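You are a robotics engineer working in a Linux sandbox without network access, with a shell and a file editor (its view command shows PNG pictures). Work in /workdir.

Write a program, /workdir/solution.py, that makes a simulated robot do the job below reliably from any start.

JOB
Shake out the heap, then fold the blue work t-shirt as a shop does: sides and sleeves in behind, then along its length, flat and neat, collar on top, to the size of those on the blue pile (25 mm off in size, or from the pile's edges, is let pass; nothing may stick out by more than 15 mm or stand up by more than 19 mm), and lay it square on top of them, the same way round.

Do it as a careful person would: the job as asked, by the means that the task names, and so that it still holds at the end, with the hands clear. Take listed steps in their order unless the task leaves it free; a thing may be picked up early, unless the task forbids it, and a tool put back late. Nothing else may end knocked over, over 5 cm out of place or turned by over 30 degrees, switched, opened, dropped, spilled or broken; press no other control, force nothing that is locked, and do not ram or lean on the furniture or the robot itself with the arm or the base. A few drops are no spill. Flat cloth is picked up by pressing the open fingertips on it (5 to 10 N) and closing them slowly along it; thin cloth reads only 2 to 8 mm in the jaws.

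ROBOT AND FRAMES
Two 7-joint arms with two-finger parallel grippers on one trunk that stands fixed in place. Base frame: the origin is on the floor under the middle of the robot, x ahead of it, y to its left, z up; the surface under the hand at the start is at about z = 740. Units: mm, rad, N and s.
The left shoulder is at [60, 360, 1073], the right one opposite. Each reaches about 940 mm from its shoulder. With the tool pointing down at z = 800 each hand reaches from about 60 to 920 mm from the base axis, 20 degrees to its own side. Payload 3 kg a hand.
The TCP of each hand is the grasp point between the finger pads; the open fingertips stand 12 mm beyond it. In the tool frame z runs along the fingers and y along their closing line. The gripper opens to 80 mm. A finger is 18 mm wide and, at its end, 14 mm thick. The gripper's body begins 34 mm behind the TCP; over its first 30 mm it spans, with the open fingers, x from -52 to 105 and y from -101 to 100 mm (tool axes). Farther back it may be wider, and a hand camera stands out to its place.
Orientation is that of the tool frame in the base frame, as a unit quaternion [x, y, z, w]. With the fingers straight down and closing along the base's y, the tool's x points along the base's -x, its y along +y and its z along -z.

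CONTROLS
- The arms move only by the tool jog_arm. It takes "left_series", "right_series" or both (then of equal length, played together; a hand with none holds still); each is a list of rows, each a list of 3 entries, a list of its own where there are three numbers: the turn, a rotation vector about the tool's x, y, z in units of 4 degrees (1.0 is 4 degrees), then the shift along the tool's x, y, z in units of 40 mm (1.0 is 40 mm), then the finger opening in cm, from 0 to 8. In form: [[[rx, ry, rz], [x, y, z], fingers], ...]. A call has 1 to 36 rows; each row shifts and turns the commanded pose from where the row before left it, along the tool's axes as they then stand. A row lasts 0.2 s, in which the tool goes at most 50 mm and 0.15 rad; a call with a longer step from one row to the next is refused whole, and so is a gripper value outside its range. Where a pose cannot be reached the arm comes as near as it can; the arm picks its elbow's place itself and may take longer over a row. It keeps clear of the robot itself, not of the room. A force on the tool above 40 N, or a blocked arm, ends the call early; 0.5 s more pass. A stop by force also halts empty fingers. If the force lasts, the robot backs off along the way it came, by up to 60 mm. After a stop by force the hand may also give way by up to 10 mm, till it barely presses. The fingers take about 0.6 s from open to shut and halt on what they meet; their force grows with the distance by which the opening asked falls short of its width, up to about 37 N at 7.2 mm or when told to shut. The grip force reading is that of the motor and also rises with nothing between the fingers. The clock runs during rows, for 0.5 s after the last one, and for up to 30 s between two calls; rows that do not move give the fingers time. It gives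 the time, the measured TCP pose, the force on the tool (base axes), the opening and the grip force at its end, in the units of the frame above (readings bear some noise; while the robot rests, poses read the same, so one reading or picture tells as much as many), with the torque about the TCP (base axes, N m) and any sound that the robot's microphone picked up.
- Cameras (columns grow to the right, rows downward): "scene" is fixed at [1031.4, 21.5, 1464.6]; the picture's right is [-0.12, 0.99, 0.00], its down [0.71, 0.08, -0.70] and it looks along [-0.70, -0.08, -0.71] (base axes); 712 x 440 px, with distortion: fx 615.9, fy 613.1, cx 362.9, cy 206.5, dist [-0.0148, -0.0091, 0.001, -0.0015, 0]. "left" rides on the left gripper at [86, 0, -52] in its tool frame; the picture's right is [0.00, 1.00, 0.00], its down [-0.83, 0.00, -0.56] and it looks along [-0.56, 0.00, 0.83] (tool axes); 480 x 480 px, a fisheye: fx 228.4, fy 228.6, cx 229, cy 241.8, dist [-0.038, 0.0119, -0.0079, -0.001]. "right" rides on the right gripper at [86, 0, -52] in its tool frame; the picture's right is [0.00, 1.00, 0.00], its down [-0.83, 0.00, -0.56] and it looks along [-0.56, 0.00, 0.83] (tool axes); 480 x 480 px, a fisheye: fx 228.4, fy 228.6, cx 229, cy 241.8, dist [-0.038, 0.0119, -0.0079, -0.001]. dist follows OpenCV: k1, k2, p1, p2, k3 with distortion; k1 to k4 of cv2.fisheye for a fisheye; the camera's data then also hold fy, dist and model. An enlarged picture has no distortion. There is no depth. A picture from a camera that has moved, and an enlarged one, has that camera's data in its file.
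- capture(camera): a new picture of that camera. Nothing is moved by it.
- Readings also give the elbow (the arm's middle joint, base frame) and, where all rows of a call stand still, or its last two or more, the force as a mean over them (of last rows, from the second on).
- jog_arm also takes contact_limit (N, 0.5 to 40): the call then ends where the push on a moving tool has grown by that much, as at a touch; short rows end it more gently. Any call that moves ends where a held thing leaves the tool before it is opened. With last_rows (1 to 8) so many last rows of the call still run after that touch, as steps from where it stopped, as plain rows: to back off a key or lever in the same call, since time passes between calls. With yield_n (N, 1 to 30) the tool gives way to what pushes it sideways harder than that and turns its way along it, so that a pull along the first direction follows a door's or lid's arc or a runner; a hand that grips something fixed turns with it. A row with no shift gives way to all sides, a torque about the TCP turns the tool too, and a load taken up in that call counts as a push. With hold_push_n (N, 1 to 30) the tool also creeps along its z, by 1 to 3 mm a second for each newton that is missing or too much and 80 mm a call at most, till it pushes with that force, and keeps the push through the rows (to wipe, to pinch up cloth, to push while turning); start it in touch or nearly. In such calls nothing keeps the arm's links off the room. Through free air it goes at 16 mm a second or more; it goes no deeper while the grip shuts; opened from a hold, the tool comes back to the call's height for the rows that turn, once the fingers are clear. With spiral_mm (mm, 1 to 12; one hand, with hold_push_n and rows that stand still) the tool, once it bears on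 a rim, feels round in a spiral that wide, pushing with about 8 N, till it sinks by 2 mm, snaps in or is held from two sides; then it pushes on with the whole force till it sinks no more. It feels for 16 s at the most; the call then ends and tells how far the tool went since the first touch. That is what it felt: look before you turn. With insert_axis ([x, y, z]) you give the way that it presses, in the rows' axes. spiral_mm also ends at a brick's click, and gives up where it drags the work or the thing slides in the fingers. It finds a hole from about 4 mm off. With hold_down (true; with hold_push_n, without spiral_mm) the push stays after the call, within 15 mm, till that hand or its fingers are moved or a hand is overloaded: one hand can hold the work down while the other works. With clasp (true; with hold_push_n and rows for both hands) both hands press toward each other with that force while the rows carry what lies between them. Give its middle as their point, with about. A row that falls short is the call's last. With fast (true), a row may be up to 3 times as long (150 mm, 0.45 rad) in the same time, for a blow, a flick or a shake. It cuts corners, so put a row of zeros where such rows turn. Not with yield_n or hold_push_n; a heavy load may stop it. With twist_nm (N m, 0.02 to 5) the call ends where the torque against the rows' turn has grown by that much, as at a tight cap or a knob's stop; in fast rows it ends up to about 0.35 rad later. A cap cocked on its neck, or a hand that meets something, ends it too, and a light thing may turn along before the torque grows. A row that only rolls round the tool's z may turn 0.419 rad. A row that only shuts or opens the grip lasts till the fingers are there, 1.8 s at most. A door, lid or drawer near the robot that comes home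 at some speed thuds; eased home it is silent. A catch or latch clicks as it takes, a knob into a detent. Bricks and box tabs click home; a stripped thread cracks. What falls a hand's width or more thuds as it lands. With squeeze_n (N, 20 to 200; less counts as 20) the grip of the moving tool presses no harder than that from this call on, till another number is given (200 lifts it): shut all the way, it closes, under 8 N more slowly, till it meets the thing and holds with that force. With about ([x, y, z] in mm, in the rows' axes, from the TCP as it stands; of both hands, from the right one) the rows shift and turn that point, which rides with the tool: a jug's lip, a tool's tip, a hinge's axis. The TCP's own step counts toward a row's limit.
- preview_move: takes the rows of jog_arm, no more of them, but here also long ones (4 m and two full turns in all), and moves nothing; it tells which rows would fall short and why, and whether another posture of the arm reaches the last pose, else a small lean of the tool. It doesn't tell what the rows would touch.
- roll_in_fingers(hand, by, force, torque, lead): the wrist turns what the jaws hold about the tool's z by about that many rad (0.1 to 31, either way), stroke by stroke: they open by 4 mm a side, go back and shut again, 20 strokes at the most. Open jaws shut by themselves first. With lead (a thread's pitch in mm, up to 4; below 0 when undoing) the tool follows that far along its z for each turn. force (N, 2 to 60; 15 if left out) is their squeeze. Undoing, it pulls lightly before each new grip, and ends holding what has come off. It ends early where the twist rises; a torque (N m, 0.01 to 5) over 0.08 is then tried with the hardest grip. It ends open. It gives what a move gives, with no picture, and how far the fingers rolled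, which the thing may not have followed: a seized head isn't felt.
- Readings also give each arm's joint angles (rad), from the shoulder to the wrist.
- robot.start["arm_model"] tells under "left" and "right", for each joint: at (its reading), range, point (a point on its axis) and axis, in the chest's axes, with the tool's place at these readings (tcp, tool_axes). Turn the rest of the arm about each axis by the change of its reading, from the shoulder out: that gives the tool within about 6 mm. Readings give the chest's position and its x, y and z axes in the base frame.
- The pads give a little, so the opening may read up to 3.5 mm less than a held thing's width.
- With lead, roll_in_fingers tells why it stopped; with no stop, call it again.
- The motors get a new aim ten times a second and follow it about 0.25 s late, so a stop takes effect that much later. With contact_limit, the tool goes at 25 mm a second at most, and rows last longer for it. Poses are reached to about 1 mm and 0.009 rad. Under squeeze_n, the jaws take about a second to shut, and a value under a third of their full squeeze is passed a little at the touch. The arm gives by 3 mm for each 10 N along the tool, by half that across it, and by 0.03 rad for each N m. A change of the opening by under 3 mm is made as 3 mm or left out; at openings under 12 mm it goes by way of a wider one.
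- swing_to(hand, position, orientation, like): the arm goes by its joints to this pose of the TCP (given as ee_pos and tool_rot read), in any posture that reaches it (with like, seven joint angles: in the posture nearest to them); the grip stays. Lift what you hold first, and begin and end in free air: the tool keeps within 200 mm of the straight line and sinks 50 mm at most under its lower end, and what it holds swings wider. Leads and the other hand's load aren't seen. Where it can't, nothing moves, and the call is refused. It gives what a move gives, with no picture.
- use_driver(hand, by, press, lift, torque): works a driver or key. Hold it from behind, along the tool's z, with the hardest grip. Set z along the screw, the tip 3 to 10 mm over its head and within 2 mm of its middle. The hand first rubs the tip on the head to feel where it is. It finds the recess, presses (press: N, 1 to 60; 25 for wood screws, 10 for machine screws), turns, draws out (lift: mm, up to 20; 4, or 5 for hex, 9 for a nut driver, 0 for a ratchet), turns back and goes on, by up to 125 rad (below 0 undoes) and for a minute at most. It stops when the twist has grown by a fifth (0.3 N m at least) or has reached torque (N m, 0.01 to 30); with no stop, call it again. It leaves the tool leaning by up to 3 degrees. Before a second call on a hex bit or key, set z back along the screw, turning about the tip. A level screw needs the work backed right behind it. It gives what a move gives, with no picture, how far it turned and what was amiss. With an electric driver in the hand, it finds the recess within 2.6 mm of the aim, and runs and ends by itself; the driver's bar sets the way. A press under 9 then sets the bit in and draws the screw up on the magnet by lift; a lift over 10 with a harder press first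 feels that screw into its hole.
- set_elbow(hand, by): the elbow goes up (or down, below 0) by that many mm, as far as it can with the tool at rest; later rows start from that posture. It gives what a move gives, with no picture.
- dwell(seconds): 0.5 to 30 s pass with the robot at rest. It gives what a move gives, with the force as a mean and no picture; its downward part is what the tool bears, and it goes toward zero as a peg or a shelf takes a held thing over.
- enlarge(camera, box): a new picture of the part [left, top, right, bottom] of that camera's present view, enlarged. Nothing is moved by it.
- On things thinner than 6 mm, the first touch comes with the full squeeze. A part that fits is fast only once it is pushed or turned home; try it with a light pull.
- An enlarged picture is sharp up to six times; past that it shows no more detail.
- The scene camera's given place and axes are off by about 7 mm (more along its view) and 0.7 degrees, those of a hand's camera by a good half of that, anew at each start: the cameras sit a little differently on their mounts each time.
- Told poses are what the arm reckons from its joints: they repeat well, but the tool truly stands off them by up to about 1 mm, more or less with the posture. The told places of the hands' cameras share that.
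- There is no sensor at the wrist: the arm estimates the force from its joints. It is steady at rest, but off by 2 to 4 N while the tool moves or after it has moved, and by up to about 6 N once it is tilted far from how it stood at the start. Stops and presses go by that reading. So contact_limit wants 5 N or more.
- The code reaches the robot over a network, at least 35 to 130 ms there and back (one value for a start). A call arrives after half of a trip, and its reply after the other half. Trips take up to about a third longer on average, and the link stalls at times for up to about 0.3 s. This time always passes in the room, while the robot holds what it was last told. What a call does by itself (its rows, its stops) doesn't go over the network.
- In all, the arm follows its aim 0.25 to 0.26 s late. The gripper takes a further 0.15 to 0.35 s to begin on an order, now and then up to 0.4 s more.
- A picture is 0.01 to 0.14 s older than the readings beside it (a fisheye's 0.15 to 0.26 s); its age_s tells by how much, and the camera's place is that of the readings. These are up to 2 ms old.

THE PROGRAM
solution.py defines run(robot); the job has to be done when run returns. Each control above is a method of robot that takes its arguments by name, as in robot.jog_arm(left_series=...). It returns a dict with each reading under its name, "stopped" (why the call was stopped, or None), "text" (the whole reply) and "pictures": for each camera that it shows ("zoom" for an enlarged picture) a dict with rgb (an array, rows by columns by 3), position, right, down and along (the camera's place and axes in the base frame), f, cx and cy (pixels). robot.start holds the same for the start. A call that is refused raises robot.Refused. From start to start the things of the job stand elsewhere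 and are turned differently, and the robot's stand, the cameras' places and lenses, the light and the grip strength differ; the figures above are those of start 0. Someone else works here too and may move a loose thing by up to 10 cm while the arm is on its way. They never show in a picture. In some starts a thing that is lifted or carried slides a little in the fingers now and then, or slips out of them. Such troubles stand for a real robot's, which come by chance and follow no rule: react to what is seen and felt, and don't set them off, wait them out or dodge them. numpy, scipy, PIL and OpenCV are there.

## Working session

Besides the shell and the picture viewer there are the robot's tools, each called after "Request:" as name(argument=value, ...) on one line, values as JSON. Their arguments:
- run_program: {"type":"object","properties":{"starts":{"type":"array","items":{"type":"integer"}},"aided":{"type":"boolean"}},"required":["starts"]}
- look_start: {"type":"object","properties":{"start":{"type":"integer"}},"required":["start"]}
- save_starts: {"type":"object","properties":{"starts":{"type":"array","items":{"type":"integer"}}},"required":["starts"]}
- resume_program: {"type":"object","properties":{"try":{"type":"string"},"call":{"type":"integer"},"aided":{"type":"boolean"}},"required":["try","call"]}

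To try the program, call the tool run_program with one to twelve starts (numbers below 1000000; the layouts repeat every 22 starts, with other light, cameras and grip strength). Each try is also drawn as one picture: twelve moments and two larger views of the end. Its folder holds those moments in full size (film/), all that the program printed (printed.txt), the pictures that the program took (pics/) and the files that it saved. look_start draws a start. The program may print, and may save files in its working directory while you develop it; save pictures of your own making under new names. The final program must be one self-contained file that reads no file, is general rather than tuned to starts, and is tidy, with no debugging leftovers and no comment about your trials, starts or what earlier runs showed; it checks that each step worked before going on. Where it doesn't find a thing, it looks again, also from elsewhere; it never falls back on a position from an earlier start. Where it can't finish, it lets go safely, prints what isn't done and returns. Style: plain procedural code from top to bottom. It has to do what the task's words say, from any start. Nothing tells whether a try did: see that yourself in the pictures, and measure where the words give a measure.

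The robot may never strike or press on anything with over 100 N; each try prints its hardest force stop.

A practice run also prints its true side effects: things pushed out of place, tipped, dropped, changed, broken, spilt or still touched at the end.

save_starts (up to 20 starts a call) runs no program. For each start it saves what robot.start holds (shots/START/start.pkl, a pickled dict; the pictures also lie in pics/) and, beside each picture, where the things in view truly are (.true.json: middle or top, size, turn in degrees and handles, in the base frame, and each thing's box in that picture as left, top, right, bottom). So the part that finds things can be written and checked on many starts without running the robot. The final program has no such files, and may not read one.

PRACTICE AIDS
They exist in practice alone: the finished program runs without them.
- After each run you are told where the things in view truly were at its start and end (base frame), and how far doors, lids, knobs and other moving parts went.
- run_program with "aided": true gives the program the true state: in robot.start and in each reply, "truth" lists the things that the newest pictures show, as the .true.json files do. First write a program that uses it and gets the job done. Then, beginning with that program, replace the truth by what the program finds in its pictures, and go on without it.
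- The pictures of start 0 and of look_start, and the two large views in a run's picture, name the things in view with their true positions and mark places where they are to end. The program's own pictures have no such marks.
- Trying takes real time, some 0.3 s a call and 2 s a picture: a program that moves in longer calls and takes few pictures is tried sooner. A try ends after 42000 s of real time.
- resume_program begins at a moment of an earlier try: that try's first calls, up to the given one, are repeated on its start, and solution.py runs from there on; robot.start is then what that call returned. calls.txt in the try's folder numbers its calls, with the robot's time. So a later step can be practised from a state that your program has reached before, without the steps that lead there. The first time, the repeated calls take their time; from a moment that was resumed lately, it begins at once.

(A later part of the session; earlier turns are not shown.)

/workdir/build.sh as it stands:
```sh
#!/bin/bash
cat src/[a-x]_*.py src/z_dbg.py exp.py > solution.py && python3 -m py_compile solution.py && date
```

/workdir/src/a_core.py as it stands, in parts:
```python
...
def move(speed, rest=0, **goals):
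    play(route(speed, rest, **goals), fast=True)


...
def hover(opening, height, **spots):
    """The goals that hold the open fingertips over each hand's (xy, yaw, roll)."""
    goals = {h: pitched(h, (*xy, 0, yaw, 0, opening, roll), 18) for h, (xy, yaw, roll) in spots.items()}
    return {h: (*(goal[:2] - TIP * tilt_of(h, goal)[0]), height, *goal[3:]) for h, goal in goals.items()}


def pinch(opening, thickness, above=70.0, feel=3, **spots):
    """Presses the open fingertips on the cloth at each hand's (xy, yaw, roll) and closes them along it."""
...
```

```bash
cd /workdir && cat src/b_survey.py
```

```text
# ---------------------------------------------------------------- the table and the pile

PILE_TOP, BOARD_TOP = 47.0, 8.0


def woodiness(rgb):
    soft = cv2.GaussianBlur(rgb.astype(np.float32), (0, 0), 1.0)
    return (soft[..., 1] - soft[..., 2]) / (soft[..., 1] + soft[..., 2] + 12)


def table_in(picture, spot):
    """The cells that have the colour of the table top at the spot."""
    view = from_above(picture, 0)[0]
    tone, light = woodiness(view), cv2.GaussianBlur(view[..., 1], (0, 0), 1.5)
    here = np.linalg.norm(XY - spot, axis=-1) < 60
    return largest(tidy((tone > 0.6 * np.median(tone[here])) & (light > 0.45 * np.median(light[here])), 5))


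def pile_in(picture, spot, height):
    """The middle, the yaw and the (length, width) of the blue pile near the spot, if all of it is in view."""
    view, seen = from_above(picture, height - 6)
    mask = largest(tidy((blueness(view) > 0.25) & seen & (np.abs(XY[..., 1] - spot[1]) < 330)
                        & (XY[..., 1] < state.get("pile_bound", 0)), 5))
    if mask.sum() * CELL ** 2 < 50000:
        return None
    rim, share = rim_of(mask, seen)
    if share < 0.9:
        return None
    yaw = near_angle(cv2.minAreaRect(rim.astype(np.float32))[2], 0, 90)
    along, across = turned(rim - rim.mean(0), -yaw).T
    edges = [(np.abs(along) < 0.36 * np.ptp(along)) & (side * across > 0.4 * np.ptp(across)) for side in (-1, 1)]
    if min(edge.sum() for edge in edges) < 20:
        return None
    yaw = np.mean([near_angle(heading(fit_line(rim[edge])[1]), yaw, 180) for edge in edges])
    along, across = turned(rim, -yaw).T
    sides = [np.percentile(across[edge], share) for edge, share in zip(edges, (15, 85))]
    ends = np.percentile(along, [1, 99.8])
    dbg_img("pile", view, mask)
    return turned([ends.mean(), np.mean(sides)], yaw), float(yaw), vec(np.ptp(ends), np.ptp(sides)) + CELL


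def find_pile(spot, height=PILE_TOP):
    """Looks for the pile until it is seen from straight above."""
    for offset in ((0, 0), (0, -150), (0, 150), (120, 0)):
        aim = spot + offset
        for _ in range(3):
            pile = pile_in(look(height + 290, right=aim)["right"], aim, height)
            if pile is None:
                break
            if np.linalg.norm(pile[0] - aim) < 50:
                dbg("pile", centre=pile[0], yaw=pile[1], size=pile[2], true=thing("folded") + thing("board"))
                return pile
            aim = pile[0]
    raise Setback("the pile was not found")


def board_edge(centre, yaw):
    """How far the board's left edge is from the pile's middle, and the board's yaw."""
    side = turned([0, 1], yaw)
    picture = look(230, right=centre + 165 * side)["right"]
    steps = np.stack(np.meshgrid(np.arange(-120, 121.0), np.arange(125, 210.0), indexing="ij"), -1)
    grid = centre + turned(steps, yaw)
    tone = woodiness(sample(picture, at_height(grid, BOARD_TOP))[0])
    wood = tone > 0.4 * np.median(tone[:, -8:])
    point, along = fit_line(grid[np.arange(len(grid)), np.argmax(wood, axis=1)])
    require(135 < (point - centre) @ side < 195, "the board's edge was not found")
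    dbg("edge", off=(point - centre) @ side, point=point, yaw=near_angle(heading(along), yaw, 180))
    return (point - centre) @ side, near_angle(heading(along), yaw, 180)


def calibrate(**spots):
    """Finds how far each camera sits off its told place, from how the view shifts when the hand turns."""
    looks = [(look(300, outward, **spots), {h: measured(h)[1].as_matrix()[:2, :2] for h in spots}) for outward in (90, 0)]
    for hand, spot in spots.items():
        grid = at_height(spot + np.moveaxis(np.mgrid[-170:170, -170:170], 0, -1).astype(float), 35)
        first, second = (blueness(sample(pictures[hand], grid)[0]) for pictures, _ in looks)
        match = cv2.matchTemplate(second, first[30:-30, 30:-30], cv2.TM_CCOEFF_NORMED)
        shift = np.array(np.unravel_index(np.argmax(match), match.shape)) - 30
        offset = np.linalg.solve(looks[0][1][hand] - looks[1][1][hand], shift)
        dbg("calibrate", hand=hand, match=float(match.max()) * 100, offset=offset)
        if match.max() > 0.9 and np.linalg.norm(offset) < 18:
            state["camera_offset"][hand][:2] += offset


def survey():
    """Finds the table's near and left edges, and the pile."""
    pictures = look(390, left=(420, 120), right=(470, -720))
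    pile = pile_in(pictures["right"], (450, -720), PILE_TOP)
    centre = find_pile(vec(480, -720))[0] if pile is None else pile[0]
    view, seen = from_above(pictures["left"], 30)
    heap = largest(tidy((blueness(view) > 0.2) & seen & (XY[..., 1] > centre[1] + 250)))
    calibrate(right=centre, **({"left": XY[heap].mean(0).astype(float)} if heap.any() else {}))
    centre, yaw, size = find_pile(centre)
    state.update(pile=centre, pile_yaw=yaw, pile_size=size)
    mark_pile(centre, yaw)
    wood = table_in(pictures["right"], vec(centre[0] - 60, state["pile_left"] + 120))
    columns = np.nonzero((XY[0, :, 1] < -250) & (XY[0, :, 1] > -900) & wood.any(0))[0]
    require(len(columns) > 50, "the table's near edge was not found")
    state["near"] = float(np.percentile([XY[wood[:, c], c, 0].min() for c in columns], 30))
    wood = table_in(pictures["left"], vec(centre[0] - 120, max(state["pile_left"] + 120, -380)))
    rows = np.nonzero((abs(XY[:, 0, 0] - state["near"] - 120) < 110) & wood.any(1))[0]
    require(len(rows) > 30, "the table's left end was not found")
    state["left"] = float(np.percentile([XY[r, wood[r], 1].max() for r in rows], 75))
    dbg("survey", near=state["near"], left=state["left"], pile_left=state["pile_left"])


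def mark_pile(centre, yaw):
    """Notes how far to the left the pile stands, so that it is not taken for the shirt."""
    length, breadth = state["pile_size"]
    state["pile_left"] = centre[1] + breadth / 2 + length / 2 * abs(np.sin(np.radians(yaw))) + 22


# ---------------------------------------------------------------- the shirt's shape

# One side of the flat shirt, from the collar to the side seam: (out from the middle, up from the hem).
SIDE = np.array([(74, 665), (94, 649), (205, 610), (290, 567), (362, 510), (278, 396), (230, 405), (230, 300)], float)
HALF_BODY, LENGTH = 230.0, 678.0
CUFF_WAY = unit((114, -84))


def side_points(sign):
    lengths = np.r_[0, np.cumsum(np.linalg.norm(np.diff(SIDE, axis=0), axis=1))]
    along = np.arange(0, lengths[-1], 10.0)
    return np.stack([sign * np.interp(along, lengths, SIDE[:, 0]), np.interp(along, lengths, SIDE[:, 1])], -1)


def on_table(fit, points):
    """Where points of the flat shirt lie; a fit is the middle of the hem and the heading of the collar."""
    return fit[:2] + turned(points, fit[2] - 90)


def fit_side(rim, sign, expected, spread=50):
    """Lays the shoulder and sleeve over the rim; sign is 1 for the side to the right, looking to the collar.

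    Gives the fit and its mean miss in mm."""
    blank = np.ones(MAP_SHAPE, np.uint8)
    blank[np.round((MAP_X - rim[:, 0]) / CELL).astype(int), np.round((MAP_Y - rim[:, 1]) / CELL).astype(int)] = 0
    distance = CELL * cv2.distanceTransform(blank, cv2.DIST_L2, 5)

    def misses(points):
        cells = [(MAP_X - points[..., 0]) / CELL, (MAP_Y - points[..., 1]) / CELL]
        return np.minimum(ndimage.map_coordinates(distance, cells, order=1, cval=30), 30)

    model, armpit = side_points(sign), SIDE[6] * [sign, 1]
    trials = []
    for angle in np.arange(expected - spread, expected + spread + 1, 3.0):
        origins = rim[::4] - turned(armpit, angle - 90)
        scores = misses(origins[:, None] + turned(model[::2], angle - 90)).mean(1)
        trials.append((scores.min(), *origins[np.argmin(scores)], angle))
    centre = model.mean(0)

    def as_fit(p):
        return np.r_[p[:2] - turned(centre, p[2] - 90), p[2]]

    first = np.array(min(trials)[1:])
    first[:2] = on_table(first, centre)
    best = optimize.minimize(lambda p: misses(on_table(as_fit(p), model)).mean(), first, method="Nelder-Mead",
                             options={"initial_simplex": first + np.vstack([np.zeros(3), np.diag([5, 5, 2])]),
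                                      "xatol": 0.2, "fatol": 0.02})
    return as_fit(best.x), float(best.fun)


def fit_line(points):
    """A point on the straight edge that most of the points lie on, and its direction."""
    dx, dy, x, y = cv2.fitLine(points.astype(np.float32), cv2.DIST_HUBER, 3, 0.01, 0.01).ravel()
    return vec(x, y), vec(dx, dy)


def corner_of(rim, way):
    scores = rim @ unit(way)
    return rim[scores > scores.max() - 2].mean(0)


def look_along(middle, height=4.0):
    """A view of the whole shirt, its cells and its rim; each half is as the nearer hand sees it."""
    pictures = look(left=middle + [20, 170], right=middle + [20, -170])
    (left_view, left_mask, left_rim), (view, mask, rim) = (shirt_in(pictures[hand], height) for hand in HANDS)
    left_half = XY[..., 1] > middle[1]
    return (np.where(left_half[..., None], left_view, view), np.where(left_half, left_mask, mask),
            np.vstack([left_rim[left_rim[:, 1] > middle[1]], rim[rim[:, 1] <= middle[1]]]))


def shows_print(view, mask):
    """Whether the light print on the chest is to be seen."""
    inner = cv2.erode(mask.astype(np.uint8), np.ones((13, 13))) > 0
    red = cv2.GaussianBlur(view[..., 0].astype(np.float32), (0, 0), 0.8)[inner]
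    area = (red > 1.6 * np.median(red) + 12).sum() * CELL ** 2
    dbg("print", area=float(area))
    return area > 1500
```

```bash
cd /workdir && cat src/c_unfold.py src/d_fold.py
```

```text
# ---------------------------------------------------------------- shaking out

def within_grasp(points):
    """Which points lie on the table where the right hand can pinch."""
    x, y = np.moveaxis(points, -1, 0)
    return ((x > max(state["near"] + 15, 295)) & (y < state["left"] - 5) & (y > state["pile_left"] + 25)
            & (reach("right", points) < 810))


def find_end():
    """An end of the shirt and the way that it points: a sleeve if one lies open, else what stands out most."""
    middle = vec(state["near"] + 260, state["left"] - 190)
    for offset in ((0, 0), (0, -250), (150, 0), (-120, 100)):
        try:
            view, mask, rim = shirt_in(look(330, right=middle + offset - [20, 0])["right"], 8)
            break
        except Setback:
            continue
    else:
        raise Setback("the shirt was not found")
    seen_from, middle = middle + offset, XY[mask].mean(0)
    if np.linalg.norm(middle - seen_from) > 90:
        view, mask, rim = shirt_in(look(330, right=np.minimum(middle - [10, 0], [640, 150]))["right"], 8)
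    for sign in (1, -1):
        fit, miss = fit_side(rim, sign, 0, 180)
        cuff = on_table(fit, (340 * sign, 480))
        dbg("sleeve?", fit=fit, miss=miss)
        if miss < 7 and within_grasp(cuff):
            dbg_img("sleeve", view, mask, [cuff], [on_table(fit, side_points(sign))])
            return cuff, turned(CUFF_WAY * [sign, 1], fit[2] - 90)
    points = XY[mask].astype(float)
    require(within_grasp(points).any(), "the shirt is out of reach")
    end, outward = tip_of(points, np.linalg.norm(points - points.mean(0), axis=1) - 1e4 * ~within_grasp(points))
    dbg_img("heap", view, mask, [end])
    return end, outward


def take_end():
    """Pinches an end of the shirt with the right hand, once a close look shows that it is still there."""
    move(500, left=[(None, None, max(place("left")[2], 300)), (450, 480, 300, -60, 0, 80, 0)])
    for _ in range(3):
        end, outward = find_end()
        spot = (end - 22 * outward, np.clip(near_angle(heading(-outward), 70), -60, 200), 0)
        move(500, rest=1, **hover(60, 160, right=spot))
        view, mask, rim = shirt_in(capture("right"), 8)
        dbg_img("close", view, mask, [end]); dbg("close", off=np.linalg.norm(rim - end, axis=1).min())
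        if np.linalg.norm(rim - end, axis=1).min() < 14 and mask[np.linalg.norm(XY - spot[0], axis=-1) < 6].all():
            break
    pinch(60, 16, 144, feel=7, right=spot)


def hold_by_diagonal():
    """Shakes the shirt out from one end and takes the end that then hangs lowest in the left hand."""
    take_end()
    x, left = max(state["near"] + 170, 500), state["left"]
    y = min(left - 170, 40)
    rows = route(520, right=[(x, y - 50, 340, 20, 0), (x, y, 890, 40)])
    rows = route(700, 1, rows, right=[(x, y, 790), (x, y, 890)] * 2)
    carry(route(300, 2, rows, right=(x, left - 130, 790)))
    dbg("hang")
    carry(route(300, 1, right=[(x, left - 150, 720), (x, left - 450, 560, 60), (x, left - 690, 470, 80)],
                left=[(None,), (None,), (x + 60, left - 110, 290, -60, -12)]))
    view, mask, _ = shirt_in(capture("left"), 5)
    points = XY[mask].astype(float)
    end, outward = tip_of(points, points[:, 1])
    dbg_img("tail", view, mask, [end]); dbg("tail", end=end, out=outward)
    require(end[0] > state["near"] + 20 and end[1] < left, "the shirt's end did not come to lie on the table")
    pinch(50, 6, feel=4, left=(end - 20 * outward, np.clip(near_angle(heading(-outward), -90), -150, -30), 0))


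def hold_by_side():
    """Drags the diagonal over the table, so that a shoulder lies flat, and moves the right hand to it."""
    x, y = max(state["near"] + 80, 410), state["left"] + 10
    rows = route(450, 2, left=[(x + 60, place("left")[1] + 120, 290, -90, 0), (x, y, 550, -90, 25)],
                 right=[(x + 60, y - 680, 550, 80), (x, y - 645, 550, 90, 25)])
    carry(route(350, 0, rows, left=[(x, y, 470), (x + 300, y, 220, -90, 10), (x + 310, y - 30, 220)],
                right=[(x, y - 645, 470), (x + 300, y - 645, 220, 90, 10), (x + 330, y - 590, 60, 60, 0)]))
    let_go(55, 150, right=(0, 0))
    view, mask, rim = shirt_in(look(290, right=(x + 90, y - 370))["right"])
    fit, miss = fit_side(rim, 1, -125)
    spot = on_table(fit, (138, 615))
    dbg_img("third", view, mask, [spot], [on_table(fit, side_points(1))]); dbg("third", fit=fit, miss=miss)
    require(miss < 12 and within_grasp(spot), "no shoulder came to lie flat")
    pinch(50, 2, right=(spot, near_angle(fit[2] + 180, 60), 0))


def tauten():
    """Draws the hands apart until the cloth between them begins to pull."""
    for _ in range(3):
        pull = (state["reply"]["right_force"][1] - state["reply"]["left_force"][1]) / 2
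        dbg("span", span=place("left")[1] - place("right")[1], pull=pull)
        if pull > 2.5:
            break
        carry(route(80, right=place("right") - [0, 16, 0]))
    return place("left")[1] - place("right")[1] - 5


def lay_sideways(span, yaw):
    """Hangs the shirt from its side, shakes it and drags it down onto the table toward the robot.

    A span of None is felt for; the yaw is that of the right hand. Gives the middle of the shirt."""
    end = max(state["near"] + 25, 320)
    far = min(end + 540, 885, state["near"] + 535)      # short of the shelf on the wall
    y = min(state["left"] - 45, (state["left"] + state["pile_left"] + 640) / 2)
    x = end + 240

    def both(x, height, spread):
        return {"left": (x, y, height, -90, 0), "right": (x, y - spread, height, yaw, 0)}

    if span is None:
        carry(through(450, 0, None, both(x, 400, 440), both(x, 600, 530)))
        span, rows = tauten(), None
    else:
        rows = through(350, 0, None, both(x + 30, 300, span), both(x, 600, span))
    rows = through(700, 1, rows, *[both(x, 510, span), both(x, 600, span)] * 2)
    rows = through(300, 1, rows, both(far - 60, 540, span), both(far, 515, span))
    carry(through(250, 0, rows, both(far - 10, (far - end) / 1.12, span), both(end, 14 if yaw < 0 else 30, span)))
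    dbg("laid")
    let_go(left=(0, 20 if yaw < 0 else 0), right=(0, -25))
    return vec(end + 230, y - 310)


def hold_by_fold_line(view, rim):
    """Takes the shirt at both ends of the line on which its far side is to be folded."""
    fit, miss = fit_side(rim, -1, -90, 30)
    up = turned([1, 0], fit[2])
    out = turned(up, 90)
    line = state["pile_size"][1] / 2 + 8
    shoulder = on_table(fit, (-line, np.interp(line, *SIDE[:3].T) - 17))
    corner = corner_of(rim, out - up)
    edge = rim[(np.abs((rim - corner) @ out + HALF_BODY - line) < 12) & ((rim - corner) @ up < 120)]
    dbg_img("open", view, None, [shoulder, corner], [on_table(fit, side_points(-1))]); dbg("open", fit=fit, miss=miss, corner=turned(corner - fit[:2], 90 - fit[2]))
    require(miss < 12 and len(edge) and np.linalg.norm(corner - on_table(fit, (-HALF_BODY, 0))) < 110,
            "the shirt did not come to lie open")
    hem = edge.mean(0) + 15 * up
    yaw = heading(shoulder - hem)
    dbg("line", span=np.linalg.norm(shoulder - hem))
    require(550 < np.linalg.norm(shoulder - hem) < 640, "the shirt does not lie flat")
    pinch(50, 2, left=(hem, yaw, 0), right=(shoulder, yaw, 0))
    return max(np.linalg.norm(shoulder - hem), 603)


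def spread_face_down():
    """From the heap to the shirt lying face down, collar to the right, with its near side folded in."""
    hold_by_diagonal()
    hold_by_side()
    middle = lay_sideways(None, 90)
    view, mask, rim = look_along(middle)
    for _ in range(1 if shows_print(view, mask) else 2):    # each round turns the shirt over
        middle = lay_sideways(hold_by_fold_line(view, rim), -90)
        view, mask, rim = look_along(middle)
    require(not shows_print(view, mask), "the shirt lies face up")
    return view, rim


# ---------------------------------------------------------------- folding

def crease_of(rim):
    """The near edge of the shirt: a point on it, the way to the collar and the way across."""
    near = [rim[np.abs(rim[:, 1] - y) < 5] for y in np.arange(rim[:, 1].min() + 70, rim[:, 1].max() - 40, 10)]
    near = [points[np.argmin(points[:, 0])] for points in near if len(points)]
    require(len(near) > 10, "the shirt has no straight edge")
    point, up = fit_line(np.array(near))
    up = -up * np.sign(up[1])
    return point, up, turned(up, 90)


def fold_far_side(view, rim):
    """Folds the far side and its sleeve over the back of the shirt; gives the middle of the strip."""
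    fit, miss = fit_side(rim, -1, -90, 30)
    crease, up, out = crease_of(rim)
    breadth = state["pile_size"][1]
    corner = corner_of(rim, out - up) + 14 * (up - out)
    sleeve = on_table(fit, (-338, 503))
    sleeve -= np.clip(reach("right", sleeve) - 770, 0, 40) * out
    dbg_img("facedown", view, None, [sleeve, corner, crease], [on_table(fit, side_points(-1))]); dbg("facedown", fit=fit, miss=miss, hemwidth=(corner - crease) @ out + 14, armpit=(on_table(fit, SIDE[6] * [-1, 1]) - crease) @ out, crease=crease, up=heading(up))
    require(miss < 12 and abs((corner - crease) @ out + 14 - HALF_BODY - breadth / 2) < 45,
            "the near side was not folded in straight")
    pinch(45, 2, left=(corner, heading(up), 0), right=(sleeve, heading(-up), 0))
    goals = {}
    for hand, spot in (("left", corner), ("right", sleeve)):
        start = (spot - crease) @ out
        end = 2 * breadth - start + 47      # the fingers gather some cloth, and the fold takes some
        rise = (start - end) / 2
        goals[hand] = [(*(spot + share * (end - start) * out), height) for share, height in
                       ((0.2, 0.55 * rise), (0.5, 0.85 * rise), (0.8, 0.55 * rise + 8), (1, 18))]
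    carry(route(220, **goals))
    let_go(24, left=-35 * out, right=-35 * out)
    return vec(crease[0] + breadth / 2, (rim[:, 1].min() + rim[:, 1].max()) / 2)


def strip_frame(rim):
    """The frame of a folded strip, its rim as (along, across) in that frame, and its widths from hem to collar."""
    crease, up, out = crease_of(rim)
    along, across = (rim - crease) @ up, (rim - crease) @ out
    stations = np.linspace(along.min() + 30, along.max() - 65, 8)
    return (crease, up, out), along, across, np.array([np.ptp(across[np.abs(along - a) < 10]) for a in stations])


def shoulder_in(picture, way, bound):
    """The corner of the strip that lies farthest that way, among the part to the right of the bound."""
    view, mask, rim = shirt_in(picture, 8)
    require((rim[:, 1] < bound).any(), "the collar is not in view")
    dbg_img("aim", view, mask, [corner_of(rim[rim[:, 1] < bound], way)])
    return corner_of(rim[rim[:, 1] < bound], way)


def fold_length(middle, collar_y):
    """Draws the strip by its hem until the collar is at collar_y, and lays the hem over onto the shoulders."""
    view, _, rim = look_along(middle + [30, 0], 7)
    (crease, up, out), along, across, widths = strip_frame(rim)
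    length, breadth = state["pile_size"]
    spots = {}
    for hand, side in (("left", 26), ("right", widths[0] - 26)):
        edge = along[np.abs(across - side) < 8].min()
        spots[hand] = (crease + side * out + (edge + 15) * up, heading(out), -6)
    dbg_img("strip", view, None, [s[0] for s in spots.values()]); dbg("strip", widths=widths, length=np.ptp(along), crease=crease, up=heading(up))
    require(np.abs(widths - breadth).max() < 45 and abs(np.ptp(along) - LENGTH) < 50,
            "the sides were not folded in straight")
    span = np.linalg.norm(spots["left"][0] - spots["right"][0])
    start = (spots["left"][0] + spots["right"][0]) / 2
    x = max((crease + along.max() * up + widths[-1] / 2 * out)[0], state["near"] + breadth / 2)

    def both(xy, height, yaw=0.0, roll=0.0):
        return {hand: (*(xy + turned([side * span / 2, 0], yaw)), height, yaw, 0, 0, roll)
                for hand, side in (("left", -1), ("right", 1))}

    pinch(50, 5, **spots)
    limit = SHOULDER["right"][1] + np.sqrt(835 ** 2 - (x + span / 2 - SHOULDER["right"][0]) ** 2)
    y = min(collar_y + 440, limit)
    height = 330 + collar_y + 440 - y
    carry(through(250, 1, None, both(start, 40, heading(out)), both((start + [x, y]) / 2, 0.6 * height),
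                  both(vec(x, y), height)))
    for _ in range(3):
        view, mask, rim = shirt_in(capture("left"), 8)
        short = collar_y - rim[:, 1].min()
        dbg_img("drawn", view, mask); dbg("drawn", short=short, y=y, height=height)
        if short < 8 or height > 440:
            break
        step = min(short, limit - y)
        y, height = y + step, min(height + short - step, 450)
        carry(through(200, 1, None, both(vec(x, y), height)))
    top = collar_y - short
    carry(through(250, 1, None, both(vec(x, top + length + 10), 270), both(vec(x, top + 230), 190)))
    near = shoulder_in(capture("left"), (-1, -0.6), top + 130)
    far = shoulder_in(capture("right"), (1, -0.6), top + 130)
    dbg("aim", near=near, far=far, top=top)
    require(abs(np.linalg.norm(far - near) - breadth) < 50, "the shoulders were not found")
    yaw = float(np.clip(heading(far - near), -8, 8))
    back = turned([0, 1], yaw)
    end = (near + far) / 2 + 42 * back
    carry(through(160, 0, None, both(end + 70 * back, 120, yaw, 5), both(end + 15 * back, 55, yaw, 10),
                  both(end, 24, yaw, 13)))
    let_go(30, left=-45 * back, right=-45 * back)
    dbg("folded")
    return end + 100 * back


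def measure_packet(middle):
    """The spots on the shoulders of the folded shirt, its yaw, its length from them and the y of its collar."""
    move(500, right=[(None, None, 200), (560, -480, 300, 0, 0, 80, 0)])
    view, mask, rim = shirt_in(look(300, left=middle - [0, 20])["left"], 14)
    (crease, up, out), along, across, widths = strip_frame(rim)
    size = vec(np.ptp(along), np.median(widths))
    spots, ends = {}, []
    for hand, side in (("left", 30), ("right", widths[-1] - 30)):
        line = along[np.abs(across - side) < 6]
        spots[hand] = crease + side * out + (line.max() - 23) * up
        ends.append(np.ptp(line))
    dbg_img("packet", view, mask, spots.values()); dbg("packet", size=size, widths=widths, ends=np.array(ends), up=heading(up))
    require(np.abs(size - state["pile_size"]).max() < 45, "the folded shirt has the wrong size")
    return spots, heading(out), np.mean(ends), rim[:, 1].min()
```

```bash
cd /workdir && cat src/e_pile.py src/f_run.py src/z_dbg.py exp.py dry.py t5.py fake.py
```

```text
# ---------------------------------------------------------------- onto the pile

def pile_station(collar_y):
    """The middle and yaw that bring the pile beside a folded shirt with its collar there.

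    A pushed board slides square to its edge, so it stands on an arc that leads back to its place."""
    home, home_yaw, breadth = state["pile"], state["pile_yaw"], state["pile_size"][1]
    y = collar_y - breadth / 2 - 60
    for _ in range(3):
        bearing = np.clip(np.degrees(np.arctan2(home[0] - 495, y - home[1])), home_yaw - 8, home_yaw + 13)
        yaw = bearing + np.clip(bearing - home_yaw, -4, 4)
        x = home[0] - (y - home[1]) * np.tan(np.radians(bearing))
        corners = vec(-70, breadth + 20) + max(state["near"], 300) - x
        y = collar_y - breadth / 2 - 60 - np.max(corners * np.tan(np.radians(yaw)))
    return vec(x, y), float(yaw)


def collar_station():
    """Where the folded shirt's collar has to lie for the left hand to reach over the pile beside it."""
    last = min(state["left"] + 60 - state["pile_size"][0], -100)
    for collar_y in np.arange(min(-180, last), last, 5):
        centre, yaw = pile_station(collar_y)
        if reach("left", centre + turned([125, 110], yaw)) < 815:
            return collar_y
    return last


def find_board(height):
    """The pile's middle, its yaw, the distance to the board's left edge and the board's yaw."""
    centre, yaw, _ = find_pile(state.get("board_at", state["pile"]), height)
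    state["board_at"] = centre
    mark_pile(centre, yaw)
    return centre, yaw, *board_edge(centre, yaw)


def draw_board(collar_y):
    """Presses two fingertips on the board's left margin and draws it, stroke by stroke, up to the shirt."""
    centre, yaw, edge, board_yaw = find_board(PILE_TOP)
    state.update(pile=centre, pile_yaw=board_yaw)
    goal, goal_yaw = pile_station(collar_y)
    dbg("station", goal=goal, yaw=goal_yaw)
    for _ in range(6):
        strokes = np.ceil(np.linalg.norm(goal - centre) / 190)
        next_centre, next_yaw = centre + (goal - centre) / strokes, board_yaw + (goal_yaw - board_yaw) / strokes
        rows = route(500, right=[(*(centre + turned([0, edge - 6], board_yaw)), 130, board_yaw - 90, 0, 80, 0),
                                 (None, None, 35)])
        play(route(80, 0, rows, right=(None, None, BOARD_TOP + 2)), fast=True)
        press(["right"], DBG["force"], [80] * 3)
        state["board_at"] = next_centre
        play(route(DBG["speed"], 1, right=(*(next_centre + turned([0, edge - 3], next_yaw)), None, next_yaw - 90)))
        take_up("right")
        move(300, right=(None, None, 150))
        centre, yaw, edge, board_yaw = find_board(PILE_TOP)
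        if np.linalg.norm(centre - goal) < 15:
            break
    require(np.linalg.norm(centre - goal) < 40, "the board does not follow the hand")
    return centre, (yaw + board_yaw) / 2


def return_board(height):
    """Pushes the board by its left edge along an arc to where it stood."""
    home = state["pile"]
    for _ in range(3):
        centre, _, edge, yaw = find_board(height)
        distance = (centre - home) @ turned([0, 1], yaw)
        if distance < 15:
            break
        bend = np.clip(2 * (heading(centre - home) - 90 - yaw), -distance / 16, distance / 16)
        path = [(*(centre + turned([0, -share * distance], yaw + share * bend / 2)
                   + turned([0, edge + 8], yaw + share * bend)), 3, yaw + share * bend - 90)
                for share in np.linspace(0, 1, 5)]
        back = turned([0, 20], yaw)
        rows = route(500, right=[(*(path[0][:2] + back), 170, yaw - 90, 17, 80, 0), (None, None, 70)])
        play(route(120, 0, rows, right=[(None, None, 15), (None, None, 3)]), fast=True)
        state["board_at"] = home
        play(route(150, 1, right=path))
        move(300, right=[tuple(path[-1][:2] + back), (None, None, 190)])
    dbg("returned", off=centre - home, turn=yaw - state["pile_yaw"])
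    require(np.linalg.norm(centre - home) < 45, "the board is not back in its place")
    del state["board_at"]


def lay_on_pile(spots, yaw, hang, centre, pile_yaw):
    """Lifts the folded shirt by its shoulders, turns its front to the robot and lays it away over the pile."""
    span = np.linalg.norm(spots["left"] - spots["right"])
    start = (spots["left"] + spots["right"]) / 2

    def both(xy, height, yaw, roll=0.0):
        return {hand: pitched(hand, (*(xy + turned([side * span / 2, 0], yaw)), height, yaw, 0, 0, roll), 34)
                for hand, side in (("left", -1), ("right", 1))}

    pinch(64, 7, 110, **{hand: (spot, yaw, 11) for hand, spot in spots.items()})
    back, up, across = turned([0, 1], yaw), turned([1, 0], pile_yaw), pile_yaw - 90
    fold = centre - state["pile_size"][0] / 2 * up
    hang -= 48      # the part that the fingers have gathered
    clear = hang + PILE_TOP + 45
    carry(through(200, 1, None, both(start + 20 * back, 100, yaw), both(start + 80 * back, 230, yaw - 10),
                  both(start + 120 * back, clear, yaw - 35), both((start + fold) / 2 + [0, 40], clear, across + 15),
                  both(fold, clear, across)))
    dbg_watch("over")
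    end = fold + hang * up
    carry(through(120, 0, None, both(fold, PILE_TOP + hang, across), both(fold + 0.3 * hang * up, PILE_TOP + 0.88 * hang, across),
                  both(fold + 0.6 * hang * up, PILE_TOP + 0.63 * hang, across), both(end - 50 * up, PILE_TOP + 100, across, -5),
                  both(end - 12 * up, PILE_TOP + 45, across, -10), both(end, PILE_TOP + 14, across, -15)))
    dbg("down")
    let_go(30, 120, left=45 * up, right=45 * up)
    move(500, left=(480, 250, 330, 0, 0, 80, 0))


# ---------------------------------------------------------------- the job

def put_down():
    """Lowers whatever the hands hold onto the free part of the table, lets go and draws them clear."""
    for hand in HANDS:
        take_up(hand)
    holding = [hand for hand in HANDS if holds(hand)]
    if holding and max(place(hand)[2] for hand in holding) > 120:
        middle = vec(state["near"] + 230, (state["left"] + state["pile_left"]) / 2)
        spread = {"left": 140, "right": -140} if len(holding) == 2 else {holding[0]: 0}
        free = {h: (None, None, 300) for h in HANDS if h not in holding}
        if free:
            move(400, **{h: [goal, (450, SHOULDER[h][1] * 1.3, 300, 0, 0, 80, 0)] for h, goal in free.items()})
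        move(300, **{h: [(*(middle + [0, spread[h]]), max(place(h)[2], 250)), (None, None, 110)] for h in holding})
    let_go(60, 30, left=(0, 0), right=(0, 0))
    move(400, **{hand: (None, None, max(place(hand)[2], 260)) for hand in HANDS})


def attempt():
    """Does the whole job once, from the shirt as it lies."""
    middle = fold_far_side(*spread_face_down())
    spots, yaw, hang, collar_y = measure_packet(fold_length(middle, collar_station()))
    state["pile_bound"] = collar_y - 15
    dbg_views("packet", "left", (spots["left"] + spots["right"]) / 2 + [0, 100])
    move(500, left=(480, 300, 330, 0, 0, 80, 0))
    centre, pile_yaw = draw_board(min(collar_y, -90))
    lay_on_pile(spots, yaw, hang, centre, pile_yaw)
    dbg_views("pile", "right", centre, pile_yaw)
    return_board(PILE_TOP + 30)


def run(robot):
    begin(robot)
    survey()
    for _ in range(DBG["attempts"]):
        try:
            attempt()
            break
        except Setback as setback:
            print("Starting again:", setback)
            dbg("!! setback " + str(setback), "scene")
            put_down()
    move(400, **{hand: (480, SHOULDER[hand][1], 330, 0, 0, 80, 0) for hand in HANDS})
    dbg("end", true=thing("folded") + thing("board"))
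import time, pickle
DBG={"t0":time.time(),"n":0,"k":0,"attempts":1,"force":22,"speed":120}
def log(*a):
    with open("log.txt","a") as f: print(*a,file=f)
def truth():
    for t in state["reply"].get("truth", []):
        if t["name"].startswith("blue work"): DBG["truth"]=t
    return DBG.get("truth")
def thing(name):
    return [(ints(t["centre"]),t["yaw"]+90) for t in state["reply"].get("truth",[]) if name in t["name"]]
def ints(v): return np.round(np.asarray(v,float)).astype(int).tolist()
def dbg_keep(pictures):
    DBG["k"]+=1; pickle.dump((pictures,{k:v for k,v in state.items() if k not in ("robot","reply")},state["reply"].get("truth")),open(f"k{DBG['k']:02d}.pkl","wb"))
def dbg_reply(paths):
    r=state["reply"]; s=f"   jog t={r['time']:.1f} rows={len(next(iter(paths.values())))}"
    for h in paths:
        p,R=state["pose"][h]; q,Q=measured(h)
        s+=f" | {h[0]} {ints(q)} err={ints(q-p)} {np.degrees((R.inv()*Q).magnitude()):.1f}deg F={ints(r[h+'_force'])} w={width(h)} q={np.round(r[h+'_joint angles'],1).tolist()}"
    extra=[l for l in r["text"].split("\n") if l and not l.startswith(("time","left_","right_","chest","left joints","right joints")) and "so far" not in l]
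    log(s, "!! "+r["stopped"] if r["stopped"] else "", *["!! "+e for e in extra if e!=r["stopped"]])
def dbg(tag,*cams, **kw):
    r=state["reply"]; t=truth()
    log(f"[{tag}] t={r['time']:.1f} wall={time.time()-DBG['t0']:.0f}", *[f"{k}={np.round(np.asarray(v,float),1).tolist() if isinstance(v,(np.ndarray,float,np.floating)) else v}" for k,v in kw.items()], *([ "own",ints(t["own_corners"]),"neck",ints(t["neck"]),"top",t["top_z"],"open",t["lies_open"]] if t else []))
    for c in cams: dbg_img(tag.split()[-1]+"_"+c, state["robot"].capture(camera=c)["pictures"][c]["rgb"])
def dbg_watch(tag): dbg(tag,"scene")
def dbg_views(tag,hand,c,yaw=None,h=240):
    P=[]
    for dx,dy in ((60,100),(60,0),(60,-100),(150,0),(-10,0)):
        move(600,rest=2,**{hand:(c[0]+dx,c[1]+dy,h,0,-12,80,0)}); P.append(capture(hand))
    pickle.dump((P,c,state["reply"].get("truth")),open(f"views_{tag}.pkl","wb")); dbg("views",true=thing("folded"))
def dbg_img(tag,rgb,mask=None,pts=(),lines=()):
    im=np.ascontiguousarray(rgb[...,::-1]); DBG["n"]+=1
    px=lambda p:(int(round((MAP_Y-p[1])/CELL)),int(round((MAP_X-p[0])/CELL)))
    if mask is not None: cv2.drawContours(im,cv2.findContours(mask.astype("u1"),cv2.RETR_EXTERNAL,cv2.CHAIN_APPROX_NONE)[0],-1,(0,255,0),1)
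    for p in pts: cv2.circle(im,px(p),3,(0,0,255),-1)
    for l in lines: cv2.polylines(im,[np.array([px(p) for p in l])],False,(0,255,255),1)
    cv2.imwrite(f"d{DBG['n']:02d}_{tag}.png",im)
FULL=np.vstack([SIDE[:-1],[(230,0),(-230,0)],(SIDE[:-1]*[-1,1])[::-1]])
def synth(poly):
    m=np.zeros(MAP_SHAPE,np.uint8); cv2.fillPoly(m,[np.round(np.c_[(MAP_Y-poly[:,1])/CELL,(MAP_X-poly[:,0])/CELL]).astype(np.int32)],1)
    rim=max(cv2.findContours(m,cv2.RETR_EXTERNAL,cv2.CHAIN_APPROX_NONE)[0],key=len)[:,0]
    return np.zeros(MAP_SHAPE+(3,),np.uint8),m>0,XY[rim[:,1],rim[:,0]].astype(float)
def dry_late(first=True):
    G=globals(); cur={}
    G["shirt_in"]=lambda *a: synth(cur['p']); G["holds"]=lambda h:True
    real=G["pinch"]
    def pinch_(*a,**k):
        real(*a,**k)
        if "next" in cur: cur['p']=cur.pop("next")
    G["pinch"]=pinch_
    near,left=state["near"],state["left"]; end=max(near+25,320); y=min(left-45,(left+state["pile_left"]+640)/2)
    P=FULL.copy(); P[:,1]*=678/665; P[:,0]=np.minimum(P[:,0],138)
    cur['p']=on_table(vec(end-20+138,y+15,-90),P)
    view,_,rim=synth(cur['p'])
    look(left=vec(end+250,y-140),right=vec(end+250,y-480))
    mid=fold_far_side(view,rim)
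    P[:,0]=np.maximum(P[:,0],-138); cur['p']=on_table(vec(end-20+138,y+15,-90),P)
    cy=collar_station(); cur["next"]=on_table(vec(end-20+138,cy+678,-90),P)
    mid=fold_length(mid,cy)
    P[:,1]=np.maximum(P[:,1],678-353); cur['p']=on_table(vec(end-20+138,cy+678,-90),P)
    spots,yaw,hang,cy=measure_packet(mid); state["pile_bound"]=cy-15
    move(500, left=(480, 300, 330, 0, 0, 80, 0))
    centre,pile_yaw=draw_board(min(cy,-90))
    lay_on_pile(spots,yaw,hang,centre,pile_yaw)
    return_board(PILE_TOP)
def run(robot):
    begin(robot); survey()
    c=truth()["centre"]
    move(500,left=(400,520,330,0,0),right=[(c[0]-30,c[1]-230,200,90,0,80),(None,None,8)])
    move(300,right=[(c[0]-40,min(state["left"]+60,290),8),(None,None,300)])
    move(500,right=(500,-300,330,0)); robot.dwell(seconds=1)
    try: dry_late()
    except Setback as e: log("!! SETBACK",e)
    dbg("end", true=thing("folded") + thing("board"))
FULL=np.vstack([SIDE[:-1],[(230,0),(-230,0)],(SIDE[:-1]*[-1,1])[::-1]])
def synth(poly):
    m=np.zeros(MAP_SHAPE,np.uint8); cv2.fillPoly(m,[np.round(np.c_[(MAP_Y-poly[:,1])/CELL,(MAP_X-poly[:,0])/CELL]).astype(np.int32)],1)
    rim=max(cv2.findContours(m,cv2.RETR_EXTERNAL,cv2.CHAIN_APPROX_NONE)[0],key=len)[:,0]
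    return np.zeros(MAP_SHAPE+(3,),np.uint8),m>0,XY[rim[:,1],rim[:,0]].astype(float)
def dry_late(first=True):
    G=globals(); cur={}
    G["shirt_in"]=lambda *a: synth(cur['p']); G["holds"]=lambda h:True
    real=G["pinch"]
    def pinch_(*a,**k):
        real(*a,**k)
        if "next" in cur: cur['p']=cur.pop("next")
    G["pinch"]=pinch_
    near,left=state["near"],state["left"]; end=max(near+25,320); y=min(left-45,(left+state["pile_left"]+640)/2)
    P=FULL.copy(); P[:,1]*=678/665; P[:,0]=np.minimum(P[:,0],138)
    cur['p']=on_table(vec(end-20+138,y+15,-90),P)
    view,_,rim=synth(cur['p'])
    look(left=vec(end+250,y-140),right=vec(end+250,y-480))
    mid=fold_far_side(view,rim)
    P[:,0]=np.maximum(P[:,0],-138); cur['p']=on_table(vec(end-20+138,y+15,-90),P)
    cy=collar_station(); cur["next"]=on_table(vec(end-20+138,cy+678,-90),P)
    mid=fold_length(mid,cy)
    P[:,1]=np.maximum(P[:,1],678-353); cur['p']=on_table(vec(end-20+138,cy+678,-90),P)
    spots,yaw,hang,cy=measure_packet(mid); state["pile_bound"]=cy-15
    move(500, left=(480, 300, 330, 0, 0, 80, 0))
    centre,pile_yaw=draw_board(min(cy,-90))
    lay_on_pile(spots,yaw,hang,centre,pile_yaw)
    return_board(PILE_TOP)
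import os,sys; exec(open('solution.py').read()); from fake import Fake
os.makedirs('/tmp/x',exist_ok=True); os.chdir('/tmp/x')
dbg_keep=lambda *a:None; dbg_img=lambda *a,**k:None; dbg_watch=lambda *a:None
for near,left,pile,yaw in ((384,174,(617,-716),6),(344,80,(547,-864),0),(242,236,(462,-665),0),(380,274,(622,-616),-8),(334,126,(570,-753),1),(246,176,(470,-777),-5)):
    begin(Fake()); state.update(near=near,left=left,pile=vec(*pile),pile_yaw=yaw,pile_size=vec(350,274)); mark_pile(state['pile'],yaw)
    cy=collar_station(); c,t=pile_station(cy); print('==',near,left,pile,'collar',cy,'overhang',cy+350-left,np.round(c),round(t),'reach',round(reach('left',c+turned([125,110],t))),'near hand',np.round(c+turned([-175,110],t)))
    def draw_board(y): 
        look(right=c); return c,t
    return_board=lambda h:None
    p0=pinch; dry_late(); pinch=p0
"""Kinematic stand-in for the robot: checks rows and reach offline."""
import numpy as np, pickle, kin
from scipy.spatial.transform import Rotation as Rot
class Fake:
    class Refused(Exception): pass
    def __init__(s, start=0):
        s.start=pickle.load(open(f'/workdir/shots/{start}/start.pkl','rb')); s.t=0
        s.q={h:np.array(s.start[h+'_joint angles']) for h in ('left','right')}
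        s.cmd={h:(np.array(s.start[h+'_ee_pos']),Rot.from_quat(s.start[h+'_tool_rot'])) for h in s.q}; s.w={h:80 for h in s.q}
    def reply(s):
        r={'stopped':None,'text':'','time':s.t,'pictures':s.start['pictures']}
        for h in s.q:
            p,R,_,_=kin.fk(h,s.q[h]); r[h+'_ee_pos']=p; r[h+'_tool_rot']=Rot.from_matrix(R).as_quat(); r[h+'_force']=[0,0,0]; r[h+'_grip_width']=max(s.w[h],3); r[h+'_joint angles']=s.q[h]
        return r
    def jog_arm(s, left_series=None, right_series=None, fast=False, **kw):
        n=len(left_series or right_series); s.t+=0.5+0.2*n; worst={}; gap=1e9
        for k in range(n):
            for h,rows in (('left',left_series),('right',right_series)):
                if not rows: continue
                t,d,g=rows[k]; assert np.linalg.norm(d)*40<=(150 if fast else 50)+1e-6 and np.radians(np.linalg.norm(t)*4)<=(0.45 if fast else 0.15)+1e-6 and 0<=g<=8,(rows[k])
                p,R=s.cmd[h]; p=p+R.apply(np.array(d)*40); R=R*Rot.from_rotvec(np.array(t)*4,degrees=True); s.cmd[h]=(p,R); s.w[h]=g*10
                s.q[h],e,a=kin.ik(h,p,R,s.q[h],25)
                if e+3*a>max(4,worst.get(h,[0])[0]): worst[h]=(e+3*a,k,n,np.round(p),round(e),round(a),np.round(s.q[h],2))
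            P={}
            for h in s.q:
                t,R,pts,_=kin.fk(h,s.q[h]); body=[t-R[:,2]*65+R[:,1]*y for y in (-70,0,70)]+[t-R[:,2]*52+R[:,0]*70]
                P[h]=np.vstack([np.linspace(pts[3],pts[4],6),np.linspace(pts[4],pts[6],2),np.linspace(pts[6],t-R[:,2]*65,3),body])
            gap=min(gap,np.linalg.norm(P['left'][:,None]-P['right'][None],axis=2).min())
        for h,v in worst.items(): print('  SHORT',f't={s.t:.1f}',h,*v[1:])
        if gap<150: print('  CLOSE',f't={s.t:.1f}',round(gap),np.round(s.cmd['left'][0]),np.round(s.cmd['right'][0]))
        return s.reply()
    def capture(s,camera): return s.reply()
    def swing_to(s,hand,position,orientation,like=None):
        R=Rot.from_quat(orientation); s.q[hand],e,a=kin.ik(hand,position,R,like,200); s.cmd[hand]=(np.array(position),R); s.t+=3; print('  swing',hand,round(e),round(a)); return s.reply()
```

```bash
cd /workdir && python3 - <<'E'
import re
p='src/d_fold.py'; s=open(p).read()
s=s.replace('''    pinch(50, 5, **spots)
    limit''','''    move(500, **hover(50, 200, left=spots["left"]))     # out of the right hand's way
    pinch(50, 5, **spots)
    limit''')
open(p,'w').write(s)
p='src/e_pile.py'; s=open(p).read()
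s=s.replace("np.arctan2(home[0] - 495, y - home[1])","np.arctan2(home[0] - np.clip(home[0], 475, 495), y - home[1])")
open(p,'w').write(s)
E
./build.sh && python3 t5.py
```

```text
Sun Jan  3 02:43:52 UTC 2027
== 384 174 (617, -716) collar -145.0 overhang 31.0 [ 512. -412.] 23 reach 814 near hand [ 308. -379.]
  CLOSE t=21.9 148 [ 416.  241. 1136.] [ 640.  241. 1136.]
  CLOSE t=24.0 148 [416.  86. 942.] [640.  86. 942.]
  CLOSE t=36.2 144 [420. -99. 762.] [636. -97. 762.]
  CLOSE t=38.3 147 [420. -99. 762.] [636. -97. 762.]
  CLOSE t=44.4 142 [ 309. -381. 1123.] [ 393. -580. 1123.]
== 344 80 (547, -864) collar -210.0 overhang 60.0 [ 495. -435.] 11 reach 853 near hand [ 302. -360.]
  CLOSE t=22.3 149 [ 376.  230. 1082.] [ 600.  230. 1082.]
  CLOSE t=36.6 137 [ 380. -163.  762.] [ 596. -165.  762.]
  CLOSE t=38.7 147 [ 380. -163.  762.] [ 596. -165.  762.]
  CLOSE t=44.6 140 [ 303. -362. 1125.] [ 344. -574. 1125.]
== 242 236 (462, -665) collar -125 overhang -11 [ 475. -342.] -5 reach 814 near hand [ 309. -218.]
  CLOSE t=16.9 147 [326. 186. 760.] [550. 186. 760.]
  CLOSE t=21.3 144 [ 326.  315. 1082.] [ 550.  315. 1082.]
  swing right 0 0
  CLOSE t=38.4 131 [330. -79. 762.] [546. -77. 762.]
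  CLOSE t=40.5 147 [330. -79. 762.] [546. -77. 762.]
  CLOSE t=46.2 131 [ 309. -220. 1123.] [ 292. -435. 1123.]
  CLOSE t=50.9 147 [ 587. -242.  813.] [ 570. -458.  813.]
== 380 274 (622, -616) collar -100 overhang -24 [ 595. -309.] 9 reach 839 near hand [ 405. -228.]
  CLOSE t=16.9 141 [412. 230. 760.] [631. 229. 760.]
  CLOSE t=19.0 141 [412. 230. 760.] [631. 229. 760.]
  CLOSE t=21.9 144 [ 412.  245. 1177.] [ 636.  245. 1177.]
  CLOSE t=24.2 148 [412. 130. 942.] [636. 130. 942.]
  CLOSE t=36.8 147 [416. -55. 762.] [632. -53. 762.]
  CLOSE t=38.9 147 [416. -55. 762.] [632. -53. 762.]
  CLOSE t=44.6 139 [ 405. -230. 1123.] [ 439. -444. 1123.]
  CLOSE t=49.3 147 [ 681. -187.  813.] [ 715. -400.  813.]
== 334 126 (570, -753) collar -165.0 overhang 59.0 [ 495. -400.] 16 reach 812 near hand [ 296. -343.]
  CLOSE t=21.9 148 [ 364.  275. 1082.] [ 588.  275. 1082.]
  swing right 0 0
  CLOSE t=38.8 142 [ 368. -117.  762.] [ 584. -119.  762.]
  CLOSE t=40.9 147 [ 368. -117.  762.] [ 584. -119.  762.]
  CLOSE t=46.8 142 [ 297. -345. 1123.] [ 357. -552. 1123.]
  CLOSE t=51.5 147 [ 565. -268.  813.] [ 625. -475.  813.]
== 246 176 (470, -777) collar -165.0 overhang 9.0 [ 475. -369.] 3 reach 812 near hand [ 294. -269.]
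  CLOSE t=21.7 150 [ 326.  275. 1082.] [ 550.  275. 1082.]
  swing right 0 0
  CLOSE t=38.6 135 [ 330. -117.  762.] [ 546. -119.  762.]
  CLOSE t=40.7 147 [ 330. -117.  762.] [ 546. -119.  762.]
  CLOSE t=46.6 136 [ 294. -271. 1123.] [ 307. -487. 1123.]
  CLOSE t=51.3 147 [ 573. -255.  813.] [ 585. -471.  813.]
```

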